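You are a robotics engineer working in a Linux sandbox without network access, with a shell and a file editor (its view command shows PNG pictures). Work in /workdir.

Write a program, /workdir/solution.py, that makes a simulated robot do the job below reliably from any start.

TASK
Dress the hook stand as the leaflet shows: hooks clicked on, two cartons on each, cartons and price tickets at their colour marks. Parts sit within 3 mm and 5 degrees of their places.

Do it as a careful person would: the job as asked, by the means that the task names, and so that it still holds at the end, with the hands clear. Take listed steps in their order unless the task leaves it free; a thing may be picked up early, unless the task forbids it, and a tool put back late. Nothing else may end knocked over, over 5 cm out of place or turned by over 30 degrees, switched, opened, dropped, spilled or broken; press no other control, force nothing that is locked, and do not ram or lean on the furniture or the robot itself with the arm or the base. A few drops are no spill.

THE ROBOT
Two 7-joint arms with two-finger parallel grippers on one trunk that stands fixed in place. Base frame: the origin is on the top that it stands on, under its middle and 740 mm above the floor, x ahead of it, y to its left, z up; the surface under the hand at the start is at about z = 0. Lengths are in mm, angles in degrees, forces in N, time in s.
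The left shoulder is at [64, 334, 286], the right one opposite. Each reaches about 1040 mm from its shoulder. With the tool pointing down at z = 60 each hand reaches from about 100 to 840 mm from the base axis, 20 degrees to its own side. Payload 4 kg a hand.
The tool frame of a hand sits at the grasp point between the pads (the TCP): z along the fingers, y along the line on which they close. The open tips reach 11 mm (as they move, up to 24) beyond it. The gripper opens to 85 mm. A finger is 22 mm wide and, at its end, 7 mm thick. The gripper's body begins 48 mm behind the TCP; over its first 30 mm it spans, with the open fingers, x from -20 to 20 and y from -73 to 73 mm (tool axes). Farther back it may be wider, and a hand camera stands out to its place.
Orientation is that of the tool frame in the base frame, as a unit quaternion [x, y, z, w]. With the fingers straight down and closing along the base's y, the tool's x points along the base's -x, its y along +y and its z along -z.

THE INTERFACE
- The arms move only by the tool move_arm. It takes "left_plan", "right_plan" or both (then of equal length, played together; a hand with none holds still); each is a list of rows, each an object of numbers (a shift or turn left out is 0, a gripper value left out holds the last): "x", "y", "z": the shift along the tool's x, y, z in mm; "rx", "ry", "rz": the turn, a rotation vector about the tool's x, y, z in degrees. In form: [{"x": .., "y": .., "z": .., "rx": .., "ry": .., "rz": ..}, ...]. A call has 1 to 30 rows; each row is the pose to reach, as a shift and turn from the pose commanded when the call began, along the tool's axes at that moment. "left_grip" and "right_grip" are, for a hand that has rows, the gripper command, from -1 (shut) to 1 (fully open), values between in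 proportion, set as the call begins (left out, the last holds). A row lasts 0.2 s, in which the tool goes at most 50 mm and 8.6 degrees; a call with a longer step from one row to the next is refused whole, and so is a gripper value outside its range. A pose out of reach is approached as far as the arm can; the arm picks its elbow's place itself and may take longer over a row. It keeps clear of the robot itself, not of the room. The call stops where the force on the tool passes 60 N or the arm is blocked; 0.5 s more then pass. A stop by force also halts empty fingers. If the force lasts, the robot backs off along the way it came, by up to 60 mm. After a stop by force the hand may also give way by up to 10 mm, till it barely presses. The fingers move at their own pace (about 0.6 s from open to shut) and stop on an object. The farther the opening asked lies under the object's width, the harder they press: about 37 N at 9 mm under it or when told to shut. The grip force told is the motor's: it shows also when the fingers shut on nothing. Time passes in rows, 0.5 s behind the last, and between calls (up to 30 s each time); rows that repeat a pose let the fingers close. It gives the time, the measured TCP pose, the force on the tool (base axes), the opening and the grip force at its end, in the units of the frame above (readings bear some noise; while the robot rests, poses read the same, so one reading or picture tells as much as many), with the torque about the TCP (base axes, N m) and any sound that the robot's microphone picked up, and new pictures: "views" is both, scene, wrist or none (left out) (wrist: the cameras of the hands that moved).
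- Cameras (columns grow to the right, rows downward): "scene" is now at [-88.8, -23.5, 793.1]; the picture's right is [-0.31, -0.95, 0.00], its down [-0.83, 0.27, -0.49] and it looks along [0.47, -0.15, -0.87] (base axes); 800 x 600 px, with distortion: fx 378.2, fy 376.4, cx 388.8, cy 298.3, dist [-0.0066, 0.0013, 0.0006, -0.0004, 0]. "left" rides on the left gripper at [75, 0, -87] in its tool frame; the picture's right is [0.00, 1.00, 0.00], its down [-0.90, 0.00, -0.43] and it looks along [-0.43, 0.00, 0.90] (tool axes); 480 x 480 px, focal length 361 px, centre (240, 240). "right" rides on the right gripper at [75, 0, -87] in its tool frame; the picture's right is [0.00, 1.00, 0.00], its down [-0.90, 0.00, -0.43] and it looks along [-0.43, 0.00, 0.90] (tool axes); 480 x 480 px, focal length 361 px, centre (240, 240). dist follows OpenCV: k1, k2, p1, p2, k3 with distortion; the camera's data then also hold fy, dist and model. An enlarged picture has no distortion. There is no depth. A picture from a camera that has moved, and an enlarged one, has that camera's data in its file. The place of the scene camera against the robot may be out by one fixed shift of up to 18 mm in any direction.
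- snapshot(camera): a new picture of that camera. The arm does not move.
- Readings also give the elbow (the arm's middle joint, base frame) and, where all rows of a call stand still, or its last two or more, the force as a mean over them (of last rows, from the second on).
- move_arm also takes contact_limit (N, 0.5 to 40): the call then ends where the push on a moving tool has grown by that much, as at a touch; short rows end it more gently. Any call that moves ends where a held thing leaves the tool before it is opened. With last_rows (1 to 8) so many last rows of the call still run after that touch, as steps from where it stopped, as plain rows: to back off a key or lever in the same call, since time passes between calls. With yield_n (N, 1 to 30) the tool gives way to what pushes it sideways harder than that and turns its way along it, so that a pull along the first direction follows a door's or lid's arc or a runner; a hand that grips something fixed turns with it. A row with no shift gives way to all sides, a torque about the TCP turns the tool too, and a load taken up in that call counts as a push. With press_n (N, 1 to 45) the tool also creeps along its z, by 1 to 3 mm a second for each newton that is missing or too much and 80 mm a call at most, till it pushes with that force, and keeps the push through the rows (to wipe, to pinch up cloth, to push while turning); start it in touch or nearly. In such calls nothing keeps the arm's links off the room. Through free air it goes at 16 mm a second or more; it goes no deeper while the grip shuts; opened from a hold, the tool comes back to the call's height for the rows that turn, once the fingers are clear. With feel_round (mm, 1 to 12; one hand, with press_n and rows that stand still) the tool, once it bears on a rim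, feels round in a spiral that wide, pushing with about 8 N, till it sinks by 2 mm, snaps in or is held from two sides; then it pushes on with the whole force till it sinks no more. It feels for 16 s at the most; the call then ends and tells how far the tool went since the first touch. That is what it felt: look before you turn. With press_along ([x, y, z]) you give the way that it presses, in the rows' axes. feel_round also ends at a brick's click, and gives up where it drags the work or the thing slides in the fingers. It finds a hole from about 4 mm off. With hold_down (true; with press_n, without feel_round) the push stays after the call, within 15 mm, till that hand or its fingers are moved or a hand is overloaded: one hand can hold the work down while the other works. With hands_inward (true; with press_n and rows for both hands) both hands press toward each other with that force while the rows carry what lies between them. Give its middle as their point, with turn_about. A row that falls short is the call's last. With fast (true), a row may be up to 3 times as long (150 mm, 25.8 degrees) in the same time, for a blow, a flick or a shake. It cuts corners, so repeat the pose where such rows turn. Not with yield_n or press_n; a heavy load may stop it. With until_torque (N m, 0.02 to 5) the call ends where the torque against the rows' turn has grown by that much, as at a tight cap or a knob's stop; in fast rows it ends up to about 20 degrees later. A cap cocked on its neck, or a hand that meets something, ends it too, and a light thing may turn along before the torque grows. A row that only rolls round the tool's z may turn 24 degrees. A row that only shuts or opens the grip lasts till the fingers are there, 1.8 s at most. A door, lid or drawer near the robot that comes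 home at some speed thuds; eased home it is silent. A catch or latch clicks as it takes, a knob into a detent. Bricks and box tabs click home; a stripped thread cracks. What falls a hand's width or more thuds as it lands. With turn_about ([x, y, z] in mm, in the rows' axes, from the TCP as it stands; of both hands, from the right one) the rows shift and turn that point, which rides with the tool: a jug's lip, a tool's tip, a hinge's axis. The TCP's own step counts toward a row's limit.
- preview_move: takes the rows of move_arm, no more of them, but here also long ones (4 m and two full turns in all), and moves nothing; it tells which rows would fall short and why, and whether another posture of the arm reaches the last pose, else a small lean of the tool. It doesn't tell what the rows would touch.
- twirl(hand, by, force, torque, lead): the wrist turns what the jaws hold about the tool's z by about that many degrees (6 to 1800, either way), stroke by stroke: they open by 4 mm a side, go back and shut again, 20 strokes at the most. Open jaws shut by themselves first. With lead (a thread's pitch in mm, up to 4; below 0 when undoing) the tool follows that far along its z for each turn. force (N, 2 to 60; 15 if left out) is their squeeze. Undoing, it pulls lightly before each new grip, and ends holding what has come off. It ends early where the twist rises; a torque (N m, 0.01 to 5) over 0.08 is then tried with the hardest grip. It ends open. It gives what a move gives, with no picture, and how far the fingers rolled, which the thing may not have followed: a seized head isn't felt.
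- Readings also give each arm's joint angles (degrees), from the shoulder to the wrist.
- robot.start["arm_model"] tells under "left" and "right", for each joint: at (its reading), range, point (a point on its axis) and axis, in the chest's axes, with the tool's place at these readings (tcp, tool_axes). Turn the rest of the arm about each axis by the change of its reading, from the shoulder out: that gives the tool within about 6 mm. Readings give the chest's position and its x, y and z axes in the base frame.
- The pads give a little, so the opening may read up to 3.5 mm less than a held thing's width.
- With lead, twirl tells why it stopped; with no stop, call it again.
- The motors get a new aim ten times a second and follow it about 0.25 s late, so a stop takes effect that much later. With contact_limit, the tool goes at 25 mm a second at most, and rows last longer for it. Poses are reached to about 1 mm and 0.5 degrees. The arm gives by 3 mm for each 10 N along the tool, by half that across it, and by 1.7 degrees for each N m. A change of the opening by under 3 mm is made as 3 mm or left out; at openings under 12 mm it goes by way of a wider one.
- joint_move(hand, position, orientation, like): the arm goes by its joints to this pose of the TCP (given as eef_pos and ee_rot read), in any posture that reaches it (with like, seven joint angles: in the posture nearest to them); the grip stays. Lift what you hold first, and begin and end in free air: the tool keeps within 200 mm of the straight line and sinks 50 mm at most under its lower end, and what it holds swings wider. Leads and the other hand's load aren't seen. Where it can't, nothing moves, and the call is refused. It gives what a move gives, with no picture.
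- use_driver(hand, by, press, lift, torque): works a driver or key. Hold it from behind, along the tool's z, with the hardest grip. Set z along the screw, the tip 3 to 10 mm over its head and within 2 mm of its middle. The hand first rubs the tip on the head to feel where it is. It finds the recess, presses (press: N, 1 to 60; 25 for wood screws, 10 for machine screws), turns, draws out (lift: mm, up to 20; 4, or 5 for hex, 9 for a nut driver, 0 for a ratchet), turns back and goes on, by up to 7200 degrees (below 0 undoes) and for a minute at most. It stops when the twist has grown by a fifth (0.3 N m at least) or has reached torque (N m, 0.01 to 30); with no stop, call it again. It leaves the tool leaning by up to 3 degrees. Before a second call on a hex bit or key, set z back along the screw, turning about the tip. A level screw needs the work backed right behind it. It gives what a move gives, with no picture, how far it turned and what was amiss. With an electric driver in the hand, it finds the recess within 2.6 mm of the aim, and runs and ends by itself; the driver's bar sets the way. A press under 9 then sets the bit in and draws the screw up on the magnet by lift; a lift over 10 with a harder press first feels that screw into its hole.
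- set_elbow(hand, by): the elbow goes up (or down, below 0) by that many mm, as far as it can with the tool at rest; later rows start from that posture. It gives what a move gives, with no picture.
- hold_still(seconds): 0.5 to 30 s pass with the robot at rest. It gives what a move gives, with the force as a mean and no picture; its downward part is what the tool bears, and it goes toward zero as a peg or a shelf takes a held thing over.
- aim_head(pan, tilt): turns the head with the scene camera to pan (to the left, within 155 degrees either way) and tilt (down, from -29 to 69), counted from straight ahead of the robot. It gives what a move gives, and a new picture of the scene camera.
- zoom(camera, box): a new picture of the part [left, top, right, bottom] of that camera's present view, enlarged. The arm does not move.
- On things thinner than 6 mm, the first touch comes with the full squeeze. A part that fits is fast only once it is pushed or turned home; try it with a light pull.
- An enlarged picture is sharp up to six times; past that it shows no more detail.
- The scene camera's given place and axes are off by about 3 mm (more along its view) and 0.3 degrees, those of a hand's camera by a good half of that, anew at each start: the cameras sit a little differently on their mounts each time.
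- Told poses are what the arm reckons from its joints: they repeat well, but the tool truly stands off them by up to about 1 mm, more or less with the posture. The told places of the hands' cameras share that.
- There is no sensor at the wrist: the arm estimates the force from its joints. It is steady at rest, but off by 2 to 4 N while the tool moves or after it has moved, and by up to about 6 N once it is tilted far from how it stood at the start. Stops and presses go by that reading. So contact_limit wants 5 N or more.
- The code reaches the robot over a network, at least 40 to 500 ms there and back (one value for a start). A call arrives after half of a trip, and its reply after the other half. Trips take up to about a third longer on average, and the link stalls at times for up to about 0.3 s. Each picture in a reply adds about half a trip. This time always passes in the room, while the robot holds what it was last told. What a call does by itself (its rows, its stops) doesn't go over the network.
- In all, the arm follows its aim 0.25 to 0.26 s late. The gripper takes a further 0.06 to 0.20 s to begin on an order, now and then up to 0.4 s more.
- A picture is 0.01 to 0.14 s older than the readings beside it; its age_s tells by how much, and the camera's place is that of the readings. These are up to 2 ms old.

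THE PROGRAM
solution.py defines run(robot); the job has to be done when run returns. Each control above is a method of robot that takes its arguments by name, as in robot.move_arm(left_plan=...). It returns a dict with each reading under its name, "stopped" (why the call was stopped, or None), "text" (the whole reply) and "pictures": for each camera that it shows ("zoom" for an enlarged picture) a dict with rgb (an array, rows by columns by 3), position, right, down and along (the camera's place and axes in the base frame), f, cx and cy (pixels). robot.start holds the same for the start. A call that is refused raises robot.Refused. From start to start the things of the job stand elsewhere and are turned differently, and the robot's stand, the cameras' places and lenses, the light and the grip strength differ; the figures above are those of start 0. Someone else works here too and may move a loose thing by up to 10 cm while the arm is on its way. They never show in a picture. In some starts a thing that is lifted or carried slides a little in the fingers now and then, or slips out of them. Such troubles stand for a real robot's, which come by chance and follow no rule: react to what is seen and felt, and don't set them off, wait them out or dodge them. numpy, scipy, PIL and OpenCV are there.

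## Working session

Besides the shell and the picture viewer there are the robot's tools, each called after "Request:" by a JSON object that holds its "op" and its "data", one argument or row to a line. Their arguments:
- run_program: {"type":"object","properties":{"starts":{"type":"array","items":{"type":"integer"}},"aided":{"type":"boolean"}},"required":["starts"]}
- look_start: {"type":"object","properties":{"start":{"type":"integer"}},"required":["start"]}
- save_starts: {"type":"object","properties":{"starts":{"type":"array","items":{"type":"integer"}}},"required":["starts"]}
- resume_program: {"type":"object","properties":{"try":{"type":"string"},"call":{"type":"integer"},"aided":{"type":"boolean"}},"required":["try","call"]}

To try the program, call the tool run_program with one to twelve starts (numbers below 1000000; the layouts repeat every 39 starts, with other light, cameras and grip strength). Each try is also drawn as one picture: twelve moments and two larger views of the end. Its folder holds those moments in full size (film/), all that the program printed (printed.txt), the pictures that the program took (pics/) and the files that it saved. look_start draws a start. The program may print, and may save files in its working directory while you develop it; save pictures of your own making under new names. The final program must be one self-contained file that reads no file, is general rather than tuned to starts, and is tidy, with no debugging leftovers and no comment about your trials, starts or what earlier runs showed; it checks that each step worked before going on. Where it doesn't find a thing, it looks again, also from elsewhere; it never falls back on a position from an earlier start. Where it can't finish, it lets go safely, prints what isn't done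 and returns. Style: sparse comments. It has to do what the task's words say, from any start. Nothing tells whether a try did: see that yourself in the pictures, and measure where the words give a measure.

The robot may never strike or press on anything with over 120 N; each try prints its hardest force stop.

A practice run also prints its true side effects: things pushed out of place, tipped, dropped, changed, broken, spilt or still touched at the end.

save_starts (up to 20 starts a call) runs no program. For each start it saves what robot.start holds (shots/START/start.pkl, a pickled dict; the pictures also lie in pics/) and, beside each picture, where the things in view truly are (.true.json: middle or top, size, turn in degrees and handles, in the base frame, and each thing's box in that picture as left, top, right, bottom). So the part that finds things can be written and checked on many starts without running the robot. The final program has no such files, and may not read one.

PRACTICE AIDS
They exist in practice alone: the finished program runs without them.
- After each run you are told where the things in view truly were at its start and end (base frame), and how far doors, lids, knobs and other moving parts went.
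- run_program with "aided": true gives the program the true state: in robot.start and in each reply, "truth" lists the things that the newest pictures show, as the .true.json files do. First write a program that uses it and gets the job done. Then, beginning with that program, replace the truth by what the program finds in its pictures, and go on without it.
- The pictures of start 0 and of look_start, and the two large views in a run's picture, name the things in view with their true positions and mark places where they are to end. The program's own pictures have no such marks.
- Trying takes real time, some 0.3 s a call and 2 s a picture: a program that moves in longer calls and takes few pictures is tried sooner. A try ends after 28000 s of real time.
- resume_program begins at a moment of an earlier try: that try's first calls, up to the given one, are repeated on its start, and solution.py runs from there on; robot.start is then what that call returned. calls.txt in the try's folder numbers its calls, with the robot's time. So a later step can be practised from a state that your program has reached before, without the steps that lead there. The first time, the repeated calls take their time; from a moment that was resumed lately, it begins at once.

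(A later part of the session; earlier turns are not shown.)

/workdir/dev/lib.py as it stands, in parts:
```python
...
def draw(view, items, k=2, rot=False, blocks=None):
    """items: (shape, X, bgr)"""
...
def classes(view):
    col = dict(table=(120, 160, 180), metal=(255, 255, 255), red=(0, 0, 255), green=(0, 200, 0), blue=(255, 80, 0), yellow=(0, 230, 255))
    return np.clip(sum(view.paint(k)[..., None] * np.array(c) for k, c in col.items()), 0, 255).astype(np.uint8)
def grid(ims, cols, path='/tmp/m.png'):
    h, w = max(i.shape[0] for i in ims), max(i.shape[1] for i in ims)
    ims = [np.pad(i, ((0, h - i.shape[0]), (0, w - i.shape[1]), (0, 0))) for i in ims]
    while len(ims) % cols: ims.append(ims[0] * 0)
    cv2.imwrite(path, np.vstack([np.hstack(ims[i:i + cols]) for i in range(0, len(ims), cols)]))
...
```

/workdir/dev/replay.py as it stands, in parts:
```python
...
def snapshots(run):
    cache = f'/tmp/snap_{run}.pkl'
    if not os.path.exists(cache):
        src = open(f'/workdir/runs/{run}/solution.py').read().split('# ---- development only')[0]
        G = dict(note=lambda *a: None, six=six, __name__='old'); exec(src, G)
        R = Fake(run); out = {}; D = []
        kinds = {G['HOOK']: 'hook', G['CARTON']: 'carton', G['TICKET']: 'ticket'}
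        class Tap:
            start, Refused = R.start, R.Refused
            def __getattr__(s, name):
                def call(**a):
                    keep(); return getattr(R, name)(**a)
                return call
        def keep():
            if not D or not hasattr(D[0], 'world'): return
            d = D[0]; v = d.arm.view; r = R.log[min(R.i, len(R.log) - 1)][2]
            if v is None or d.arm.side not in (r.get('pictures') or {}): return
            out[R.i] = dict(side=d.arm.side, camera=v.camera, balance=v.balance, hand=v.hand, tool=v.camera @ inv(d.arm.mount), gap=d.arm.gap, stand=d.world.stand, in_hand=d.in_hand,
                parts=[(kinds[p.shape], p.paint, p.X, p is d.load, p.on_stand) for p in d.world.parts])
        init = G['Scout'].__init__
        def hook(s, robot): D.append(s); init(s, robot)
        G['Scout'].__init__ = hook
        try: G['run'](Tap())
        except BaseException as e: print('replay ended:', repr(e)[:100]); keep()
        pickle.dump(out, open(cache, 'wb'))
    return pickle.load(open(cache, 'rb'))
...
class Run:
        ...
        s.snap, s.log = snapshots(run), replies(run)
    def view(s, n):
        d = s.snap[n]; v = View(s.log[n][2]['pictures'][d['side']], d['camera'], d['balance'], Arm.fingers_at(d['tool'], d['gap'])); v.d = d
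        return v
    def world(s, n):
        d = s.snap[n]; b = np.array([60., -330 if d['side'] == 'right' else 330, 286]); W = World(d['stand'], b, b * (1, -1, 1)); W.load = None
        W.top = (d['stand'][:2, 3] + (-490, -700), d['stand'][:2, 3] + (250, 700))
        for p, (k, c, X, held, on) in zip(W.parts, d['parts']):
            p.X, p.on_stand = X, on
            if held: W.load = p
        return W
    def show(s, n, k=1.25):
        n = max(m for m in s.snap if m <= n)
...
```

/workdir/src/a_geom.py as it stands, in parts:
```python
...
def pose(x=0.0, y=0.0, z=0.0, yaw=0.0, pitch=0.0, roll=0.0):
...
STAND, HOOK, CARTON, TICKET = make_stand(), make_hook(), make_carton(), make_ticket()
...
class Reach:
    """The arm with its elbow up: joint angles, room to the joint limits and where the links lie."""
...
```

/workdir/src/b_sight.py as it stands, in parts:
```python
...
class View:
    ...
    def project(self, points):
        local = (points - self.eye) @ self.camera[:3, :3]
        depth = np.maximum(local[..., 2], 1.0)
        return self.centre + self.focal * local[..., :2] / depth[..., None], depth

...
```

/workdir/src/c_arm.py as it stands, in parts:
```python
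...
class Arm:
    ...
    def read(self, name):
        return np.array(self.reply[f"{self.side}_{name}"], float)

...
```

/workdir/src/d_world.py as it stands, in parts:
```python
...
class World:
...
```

```bash
cd /workdir && sed -n 20,200p runs/015_start2/trace.txt | grep -v "stand \[" | sed -n 34,100p | cut -c1-190
```

```text
[ 37  154.2] take metal [169.2, -780.3, 0.5, -1.8, 4.9, 0.1] worth 24.0 lean [0.0, 20.0, 180.0] 52 2 None
[ 38  158.7] travel 1 [182.4, -780.7, 137.6, -1.8, 24.9, -179.5] [1.5 0.3] [-64.  40.  -5.  87.  26.  69.  45.] sag 20
[ 38  158.7]   part [169.0, -780.9, 0.7, -1.5, 4.8, -0.1] [  0.8  112.     0.15] 0.7
[ 40  164.6]   gap 30.0 43.1 [0.4 0.5]
[ 42  167.3]   ! stopped in row 5 (right hand): the held thing left the tool; the commanded pose is now the measured one ['heard: thud']
[ 42  167.3] TROUBLE stopped in row 5 (right hand): the held thing left the tool; the commanded pose is now the measured one
[ 44  169.8] dropped [ 180. -780.    0.]
[ 44  169.8] ===== hook at the blue mark
[ 45  172.3] travel 1 [205.6, -774.7, 339.7, 14.9, -15.5, -179.6] [1.6 0.3] [-92.  23. -16.  74.  -9.  84.  93.] sag 34
[ 45  172.3] hunt [ 180. -780.   20.] 13
[ 46  177.3] travel 1 [139.0, -879.4, 311.1, -117.0, 4.2, 180.0] [0.8 0.2] [-76.  38.  16.  52. -12.  95. -28.] sag 26
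[ 46  177.3]   found 284 metal [130.7, -617.6, 26.7, 174.8, 1.0, -178.1] [  0.84 288.     0.42]
[ 46  177.3] hunt [ 200. -760.   20.] 14
[ 46  177.3] take metal [345.7, -540.5, 0.6, 12.1, 4.9, 0.0] worth 24.0 lean [0.0, 20.0, 180.0] 52 2 None
[ 47  182.7] travel 1 [357.4, -537.3, 138.2, 12.1, 25.0, -179.7] [1.1 0.2] [-34.  35. -17.  99.  23.  71.  18.] sag 53
[ 47  182.7]   lost metal [130.7, -617.6, 26.7, 174.8, 1.0, -178.1] [  0.78 134.    -0.8 ]
[ 47  182.7]   part [345.0, -540.5, 0.8, 12.0, 4.9, -0.2] [  0.77 108.     0.25] 0.8
[ 49  189.4]   gap 30.0 42.9 [0.6 0.3]
[ 51  192.1]   load False [-0.2, 0.1, 0.1, -0.3, 0.1, 0.1] [  0.99 134.     0.98] 1
[ 52  195.0] travel 1 [212.2, -207.1, 241.9, 0.1, 19.8, 179.9] [1.  0.2] [ -4.   5. -31. 119.  -7.  74. -25.] sag 20
[ 52  195.0]   load False [-1.2, -0.1, -1.1, 0.2, 2.7, -0.0] [  0.99 136.     0.97] 1
[ 52  195.0]   found 168 red [2.3, -121.3, 7.7, 176.1, -0.1, -0.2] [ 0.96 46.    0.64]
[ 53  196.4]   load False [-0.2, -0.0, 0.1, 0.0, 0.4, -0.0] [  0.99 136.     0.99] 1
[ 53  196.4]   line up [0.5, -0.4, 0.4, 0.0, 0.8, -0.1] 1.1
[ 57  202.1]   examine hook at the blue mark [-0.1, -0.5, 0.7, -0.7, -0.1, -0.3] [  1. 124.   1.] 1
[ 58  204.6]   ! stopped in row 3 (right hand): the force on the tool changed by as much as was asked; the commanded pose now lies on the row's line, as far along as t ['heard: snap']
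[ 58  204.6]   press [0.5, -1.1, 0.1, -0.1, 0.1, 0.3] [0.6 0.  2. ] heard: snap
[ 60  206.9] ===== hook at the yellow mark
[ 61  211.3] travel 1 [165.7, -549.0, 330.4, -123.2, -35.7, 180.0] [1.7 0.2] [ -36.  -10.  -15.  122.   33.   78. -111.] sag 19
[ 61  211.3] hunt [ 120. -620.   20.] 14
[ 62  216.8] travel 1 [280.8, -678.2, 311.2, -26.0, 4.3, -180.0] [0.9 0.2] [-56.  17.   0.  85.   2.  81.  30.] sag 6
[ 62  216.8]   found 284 metal [47.5, -615.7, 21.6, -3.1, 5.8, 81.3] [  0.69 270.     0.98]
[ 62  216.8] hunt [ 160. -620.   20.] 15
[ 62  216.8] take metal [215.0, -14.3, 0.1, -1.4, 4.8, -0.3] worth 24.0 lean [0.0, 20.0, 180.0] 52 2 None
[ 63  222.2] travel 1 [226.6, -14.5, 138.0, -1.5, 25.0, 179.6] [0.4 0.1] [ 23.  36. -36. 105.  -0.  59. -56.] sag 108
[ 64  223.8]   part [214.0, -14.7, -0.1, -1.0, 4.9, -0.5] [  0.86 108.     0.46] 1.2
[ 66  229.7]   gap 30.0 42.6 [0.2 0.1]
[ 68  232.4]   load False [2.0, 0.0, 0.9, -0.0, -0.0, 0.1] [  0.91 134.     0.04] 78
[ 68  232.4] TROUBLE the part can't be made out in the hand
[ 70  236.4] travel 1 [160.1, 59.9, 174.1, -0.3, 24.7, 180.0] [1.  0.4] [ 47.  31. -18.  99. -14.  64. -56.] sag 52
[ 70  236.4]   load False [2.0, -0.0, 0.8, 0.1, 0.0, 0.1] [  0.96 134.     0.29] 78
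[ 70  236.4]   found 168 blue [-33.2, -118.5, 7.7, 174.5, 0.0, -0.3] [ 0.94 51.    0.64]
[ 75  244.5] ===== hook at the red mark
[ 75  244.5] take metal [149.2, 60.0, 0.6, -0.1, 5.0, 0.0] worth 24.0 lean [0.0, 20.0, 180.0] 52 2 None
[ 76  245.7] travel 1 [161.5, 60.1, 136.8, -0.1, 24.7, 180.0] [0.8 0.2] [ 48.  35. -17. 101. -14.  58. -54.] sag 54
[ 76  245.7]   part [147.8, 60.5, 0.1, -0.1, 4.9, 0.3] [  0.8  112.     0.61] 1.6
[ 78  251.6]   gap 30.0 42.7 [0.7 0.3]
[ 80  254.4]   load False [1.5, -0.3, 0.9, 0.1, -0.2, 0.1] [  0.93 135.     0.23] 78
[ 81  258.5] travel 1 [210.6, -378.7, 243.3, -0.4, 20.1, 179.9] [1.3 0.1] [  2.  -0.  13. 124.   4.  76.   9.] sag 6
[ 81  258.5]   load False [0.1, 0.0, 0.0, -0.0, -0.1, 0.1] [  0.98 135.     0.94] 1
[ 82  259.7]   load False [0.2, 0.0, -0.0, 0.0, -0.3, 0.2] [  0.99 135.     0.94] 1
[ 82  259.7]   line up [0.7, 0.4, -0.5, 0.4, -0.4, 0.3] 1.1
[ 86  265.3]   examine hook at the red mark [0.1, -0.3, 0.9, 0.4, -0.1, -0.2] [  0.97 120.     1.  ] 1
[ 87  267.8]   ! stopped in row 3 (right hand): the force on the tool changed by as much as was asked; the commanded pose now lies on the row's line, as far along as t ['heard: snap']
[ 87  267.8]   press [0.3, -0.7, 0.0, 0.2, -0.2, -0.1] [0.3 2.  2.2] heard: snap
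[ 89  270.1] ===== hook at the green mark
[ 89  270.1] take metal [122.0, -524.2, 0.6, 26.1, 4.7, -0.1] worth 2.0 lean [-90.0, 20.0, 180.0] 36.3 2 [109.2, -740.0, 0.6, -0.0, 5.0, 0.0]
[ 90  273.2] travel 1 [127.2, -530.3, 141.1, -65.7, 20.0, 174.9] [1.6 0.2] [-34.  21.  39. 127.  -6.  56.  13.] sag 72
[ 91  274.7]   part [121.9, -523.7, 0.8, 26.0, 4.8, 0.1] [  0.86 160.     0.63] 0.6
[ 93  280.7]   gap 14.8 42.9 [0.5 0.1]
[ 95  283.4]   load False [0.2, -0.2, 0.1, 0.2, -1.1, 0.6] [  0.85 147.     0.09] 78
[ 95  283.4] TROUBLE the part can't be made out in the hand
[ 97  287.8] travel 1 [112.6, -748.7, 173.7, -91.9, 19.8, 174.6] [1.7 0. ] [-64.  40.  31.  83. -14.  82.   6.] sag 78
[ 98  288.9]   load False [0.1, 0.7, -0.7, 0.4, -0.9, 0.5] [  0.94 146.     0.38] 32
[103  296.5] ===== hook at the yellow mark
[103  296.5] take metal [109.4, -740.5, 0.5, -0.9, 4.9, 0.2] worth 24.0 lean [0.0, 20.0, 180.0] 52 2 None
[104  299.8] travel 1 [121.1, -740.5, 137.6, -0.7, 24.5, -179.6] [0.3 0.4] [-60.  33.   8. 101.  21.  58.  54.] sag 17
```

```bash
cd /workdir && sed -n 1,56p runs/015_start2/trace.txt | cut -c1-190; python3 dev/replay.py 015_start2 21 22 27 31 37 46 62 68 131 134 140 143
```

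```text
[  2   18.2] travel 1 [342.0, -371.1, 331.5, -64.8, 4.4, 179.7] [0.4 0.4] [  5.  -2.  17. 104.  -3.  81. -52.] sag 8
[  3   20.9] travel 1 [419.1, -250.6, 332.4, -0.1, 4.2, -179.6] [1.  0.5] [ 15.  11.   4.  90.  -2.  84. -10.] sag 2
[  4   23.5] travel 1 [341.6, -129.4, 330.3, 65.2, 4.6, 179.9] [1.3 0.2] [ 27.   9. -12.  93.   4.  83.  25.] sag 17
[  4   23.5] calibrate [204.3, -250.5, 0.0, -0.0, 0.0, 0.0] [   0.95 1398.      0.96] ['red', 'green', 'blue', 'yellow'] [42. 42. 42. 42.] [42. 42. 42. 42.]
[  4   23.5]   found 168 green [74.6, -127.8, 8.0, -4.2, -0.1, -0.3] [  0.87 124.     0.74]
[  4   23.5]   found 168 yellow [38.1, -124.1, 8.0, 176.4, -0.3, 0.3] [ 0.89 75.    1.  ]
[  4   23.5]   found 284 metal [215.0, -14.3, 0.1, -1.4, 4.8, -0.3] [  0.86 280.     0.63]
[  5   30.7] travel 1 [-92.7, -140.0, 408.8, -150.4, -15.6, -179.8] [1.3 0.1] [ 66. -11. -33.  97. -20.  97. 110.] sag 51
[  5   30.7] hunt [ -60. -120.   20.] 3
[  7   42.0] travel 1 [251.1, -623.7, 407.2, -140.8, -15.7, 179.6] [1.4 0.3] [-30.   5.  15.  85.  14.  92. -96.] sag 3
[  7   42.0]   found 372 red [329.8, -604.3, 0.0, 51.3, -0.6, 0.1] [ 0.96 47.    1.  ]
[  7   42.0]   found 372 green [243.6, -648.7, -0.1, 98.2, 0.0, 0.0] [ 0.98 48.    1.  ]
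[  7   42.0]   found 372 blue [332.2, -772.4, -0.1, 0.4, -0.5, 0.0] [ 0.99 84.    0.89]
[  7   42.0]   found 372 yellow [273.7, -535.1, 0.6, 105.0, -1.0, -0.2] [  0.98 111.     0.92]
[  7   42.0]   found 284 metal [345.7, -540.5, 0.6, 12.1, 4.9, 0.0] [  0.82 147.     0.45]
[  7   42.0]   found 284 metal [102.4, -594.6, 0.6, -1.8, 4.9, -0.1] [  0.86 128.     0.96]
[  7   42.0] hunt [ 280. -600.   20.] 9
[  9   53.1] travel 1 [244.3, 175.5, 407.7, 156.0, -15.2, 179.9] [1.4 0.3] [ 45.  39. -45.  42.  12. 103.  77.] sag 82
[ 10   54.9]   found 372 red [233.5, 207.3, -0.1, 172.1, -0.1, 0.0] [ 1. 48.  1.]
[ 10   54.9]   found 372 green [347.2, 49.1, -0.1, 54.2, -0.3, -0.1] [  0.89 111.     0.99]
[ 10   54.9]   found 372 blue [307.7, 106.6, -0.2, 77.1, -0.2, 0.1] [ 0.96 73.    0.91]
[ 10   54.9]   found 372 yellow [312.3, 296.0, -0.3, 83.2, -0.6, -0.2] [ 0.94 66.    0.89]
[ 10   54.9] hunt [280. 160.  20.] 13
[ 12   65.9] travel 1 [-102.7, -582.4, 399.2, 178.6, -35.6, -179.7] [1.3 0.2] [ -37.  -12.   40.  108.   42.   92. -108.] sag 67
[ 12   65.9] hunt [-200. -580.   20.] 13
[ 14   77.7] travel 2 [-62.6, 146.2, 331.9, 156.5, -35.5, 179.9] [2.9 0. ] [ 57.  19. -37.  94. -24.  58.  77.] sag 69
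[ 14   77.7] hunt [-140.  180.   20.] 13
[ 16   88.6] travel 2 [54.7, -907.1, 405.6, -132.8, -15.3, 179.6] [3.  0.4] [-61.  35.  55.  51. -21.  92. -29.] sag 95
[ 17   90.2] hunt [  80. -880.   20.] 13
[ 18   94.2] travel 1 [391.0, -924.6, 341.8, -60.8, -15.7, 180.0] [3.5 0.2] [-55.  43.  18.  40. -13.  83.   6.] sag 24
[ 18   94.2] hunt [ 380. -900.   20.] 13
[ 19  101.8] travel 1 [428.3, 319.8, 329.9, 109.8, -35.7, -179.9] [1.2 0.2] [ 40.  56. -36.  30.   1.  77.  53.] sag 57
[ 19  101.8] hunt [400. 400.  20.] 13
[ 21  112.2] travel 1 [-171.1, -841.9, 328.7, -165.8, -35.2, -179.9] [6.6 0.5] [-76.  25.  32.  84.  20.  58. -70.] sag 59
[ 22  113.3] hunt [-260. -860.   20.] 13
[ 22  113.3] ===== hook at the red mark
[ 22  113.3] take metal [102.4, -594.6, 0.6, -1.8, 4.9, -0.1] worth 24.0 lean [0.0, 20.0, 180.0] 52 2 None
[ 23  119.9] travel 1 [112.7, -595.2, 136.6, -1.9, 25.0, 180.0] [1.6 0. ] [-63.  21.  -9. 125.  29.  54.  31.] sag 24
[ 23  119.9]   part [101.7, -594.5, 0.6, -1.6, 4.8, -0.0] [  0.85 108.     0.39] 0.8
[ 25  126.3]   gap 30.0 43.3 [0.5 0.3]
[ 27  129.0]   load False [-21.9, -1.4, 22.5, -1.9, 73.0, -1.9] [  0.73 114.     0.96] 78
[ 27  129.0] trouble the part can't be fitted as it is held
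[ 28  131.4] trouble the part can't be fitted as it is held
[ 29  132.9] trouble the part can't be fitted as it is held
[ 30  134.5] aside there is no clear way
[ 32  138.7] travel 1 [180.4, -781.2, 219.8, -1.7, 24.8, 179.5] [1.3 0.3] [-65.  34.  -7.  82.  25.  79.  50.] sag 23
[ 33  146.9]   ! stopped in row 5 (right hand): the force on the tool changed by as much as was asked; the commanded pose now lies on the row's line, as far along as t []
[ 36  150.9] ===== hook at the green mark
[ 37  154.2] travel 1 [75.8, -798.4, 328.1, 12.5, -35.4, -179.8] [1.5 0.2] [-116.   33.  -16.   69.  -24.   94.  116.] sag 40
[ 37  154.2]   found 284 metal [169.2, -780.3, 0.5, -1.8, 4.9, 0.1] [  0.91 122.     0.52]
[ 37  154.2]   found 284 metal [122.0, -524.2, 0.6, 26.1, 4.7, -0.1] [  0.87 135.     0.24]
[ 37  154.2] hunt [ 160. -780.   20.] 14
[ 37  154.2] take metal [169.2, -780.3, 0.5, -1.8, 4.9, 0.1] worth 24.0 lean [0.0, 20.0, 180.0] 52 2 None
[ 38  158.7] travel 1 [182.4, -780.7, 137.6, -1.8, 24.9, -179.5] [1.5 0.3] [-64.  40.  -5.  87.  26.  69.  45.] sag 20
[ 38  158.7]   part [169.0, -780.9, 0.7, -1.5, 4.8, -0.1] [  0.8  112.     0.15] 0.7
[ 40  164.6]   gap 30.0 43.1 [0.4 0.5]
the hook at the yellow mark can't be fitted
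left: ['hook at the yellow mark', 'back red carton', 'back green carton', 'back blue carton', 'back yellow carton', 'front red carton', 'front green carton', 'front blue carton', 'front yellow carton', 'red ticket', 'green ticket', 'blue ticket', 'yellow ticket']
```

View /tmp/m.png

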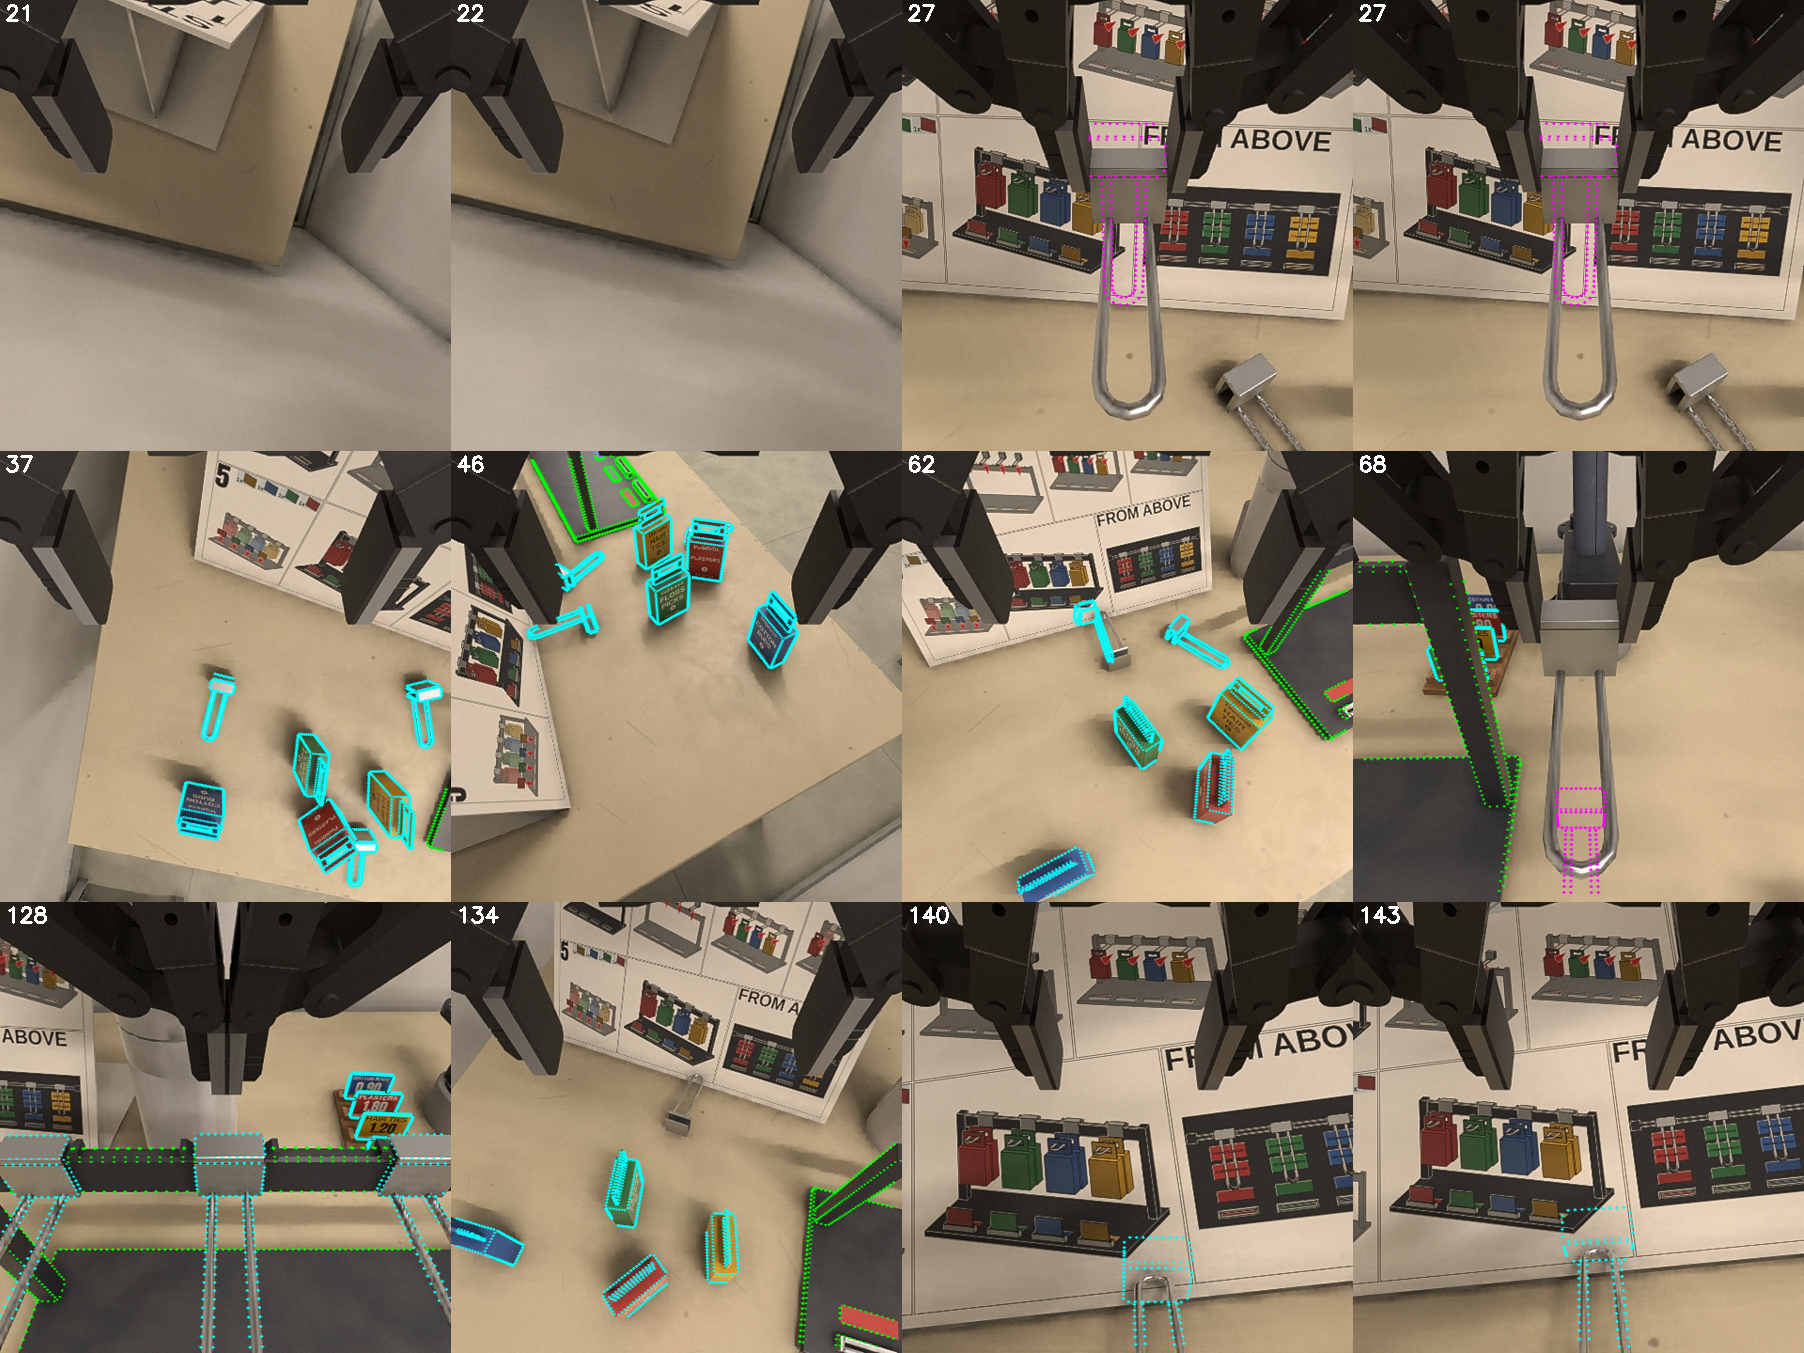

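```bash
cd /workdir && python3 - <<'EOF'
import re
s=open('dev/replay.py').read()
s=s.replace("parts=[(kinds[p.shape]","world={k: copy.deepcopy(getattr(d.world, k)) for k in ('bare', 'top', 'room', 'strangers', 'colours', 'unsearched')}, shoulder=d.arm.reach.shoulder, mount=d.arm.mount,\n                parts=[(kinds[p.shape]")
s=s.replace("""        W.top = (d['stand'][:2, 3] + (-490, -700), d['stand'][:2, 3] + (250, 700))
""","""        W.top = (d['stand'][:2, 3] + (-490, -700), d['stand'][:2, 3] + (250, 700))
        if 'world' in d:
            W = World(d['stand'], d['shoulder'], d['shoulder'] * (1, -1, 1)); W.load = None
            for k, x in d['world'].items(): setattr(W, k, x)
        W.reach = Reach(s.log[0][2]['arm_model'][d['side']], np.array(s.log[0][2]['chest position']))
""")
s=s.replace("def view(s, n):\n        d = s.snap[n]","def view(s, n):\n        d = s.snap[max(m for m in s.snap if m <= n)]; n = max(m for m in s.snap if m <= n)")
s=s.replace("def world(s, n):\n        d = s.snap[n]","def world(s, n):\n        d = s.snap[max(m for m in s.snap if m <= n)]")
s=s.replace("        try: G['run'](Tap())","        G['print'] = lambda *a: None\n        try: G['run'](Tap())")
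open('dev/replay.py','w').write(s)
EOF
rm /tmp/snap_015*; sed -n '/yellow ticket/,$p' runs/015_start5/trace.txt | head -24 | cut -c1-170; python3 - <<'EOF'
import sys; sys.path.insert(0,'/workdir/dev')
from replay import *
r=Run('015_start5'); ims=[]
for n in (236,237,239,240,257,261):
    v=r.view(n); c=v.project(np.array([138,-138,27.]))[0]
    X=pose(138.3,-138,8,20); im=draw(v,[(TICKET,X,(255,0,255))],4); cl=cv2.resize(classes(v),None,fx=4,fy=4,interpolation=cv2.INTER_NEAREST)
    x,y=np.clip(c*4-(160,240),0,(1920-320,1920-480)).astype(int)
    ims.append(np.vstack([a[y:y+480,x:x+320] for a in (im,cl)]))
grid(ims,6)
EOF
```

```text
[236  652.2] ===== yellow ticket
[236  652.2] take yellow [138.1, -138.8, 7.1, 19.7, 0.1, 0.1] worth 2.0 lean [90.0, 12.0, 180.0] 25 2 [180.0, 60.0, 0.0, -0.0, 0.0, 0.0]
[237  657.4] travel 1 [134.6, -138.4, 140.9, 110.2, 12.1, 179.9] [3.8 0.5] [ 48.  14. -35. 133.  18.  48.  14.] sag 53
[237  657.4]   part [125.8, -106.8, 7.2, 23.1, -0.1, 0.1] [ 0.29 48.    0.05] 34.5
[237  657.4] TROUBLE the part is not as it seemed
[238  659.6] ===== yellow ticket
[239  662.5] travel 1 [126.6, -106.9, 408.5, 112.2, -15.3, -179.9] [2.2 0.3] [ 37. -19. -11. 104. -18.  88.  64.] sag 42
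[239  662.5]   found 168 yellow [139.3, -139.6, 8.8, 19.9, -0.1, -0.2] [ 0.79 48.    1.  ]
[239  662.5] hunt [ 140. -140.   20.] 16
[239  662.5] take yellow [139.3, -139.6, 8.8, 19.9, -0.1, -0.2] worth 2.0 lean [90.0, 12.0, 180.0] 25 2 [220.0, 60.0, 0.0, -0.0, 0.0, 0.0]
[240  665.9] travel 1 [136.0, -134.8, 140.5, 109.9, 12.0, 180.0] [2.6 0.1] [ 52.  13. -29. 133.  16.  48.  16.] sag 46
[240  665.9]   lost yellow [139.3, -139.6, 8.8, 19.9, -0.1, -0.2] [ 0.37 78.    0.64]
[240  665.9] TROUBLE the part has gone
[241  668.2] ===== yellow ticket
[242  671.1] travel 1 [148.9, -117.4, 339.6, 67.1, -15.3, 179.8] [1.6 0.3] [ 37. -24. -16. 119. -11.  70.  17.] sag 85
[243  672.6] hunt [ 140. -140.   20.] 15
[244  676.9] travel 1 [278.7, -202.4, 310.3, -27.7, 4.5, -179.8] [1.4 0.2] [  8.  -5. -16. 110.  -5.  77. -50.] sag 5
[244  676.9] hunt [ 160. -140.   20.] 15
[245  683.6] travel 1 [98.3, 39.8, 342.5, 154.1, -55.7, 179.7] [2.9 0.2] [ 17.  19. -35. 108. -45.  77. 121.] sag 67
[245  683.6] hunt [-100.  140.   20.] 15
[247  693.3] travel 1 [-15.7, -577.7, 373.8, -124.8, 4.6, -179.8] [1.9 0.2] [-76.  -6.  29. 100.   1.  90. -20.] sag 28
[247  693.3] hunt [  80. -440.   20.] 15
[248  697.2] travel 1 [-106.2, -944.2, 340.7, -105.2, -15.6, 179.6] [1.4 0.4] [-92.  35.  29.  56. -18.  77.  10.] sag 49
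[248  697.2] hunt [-100. -920.   20.] 15
```

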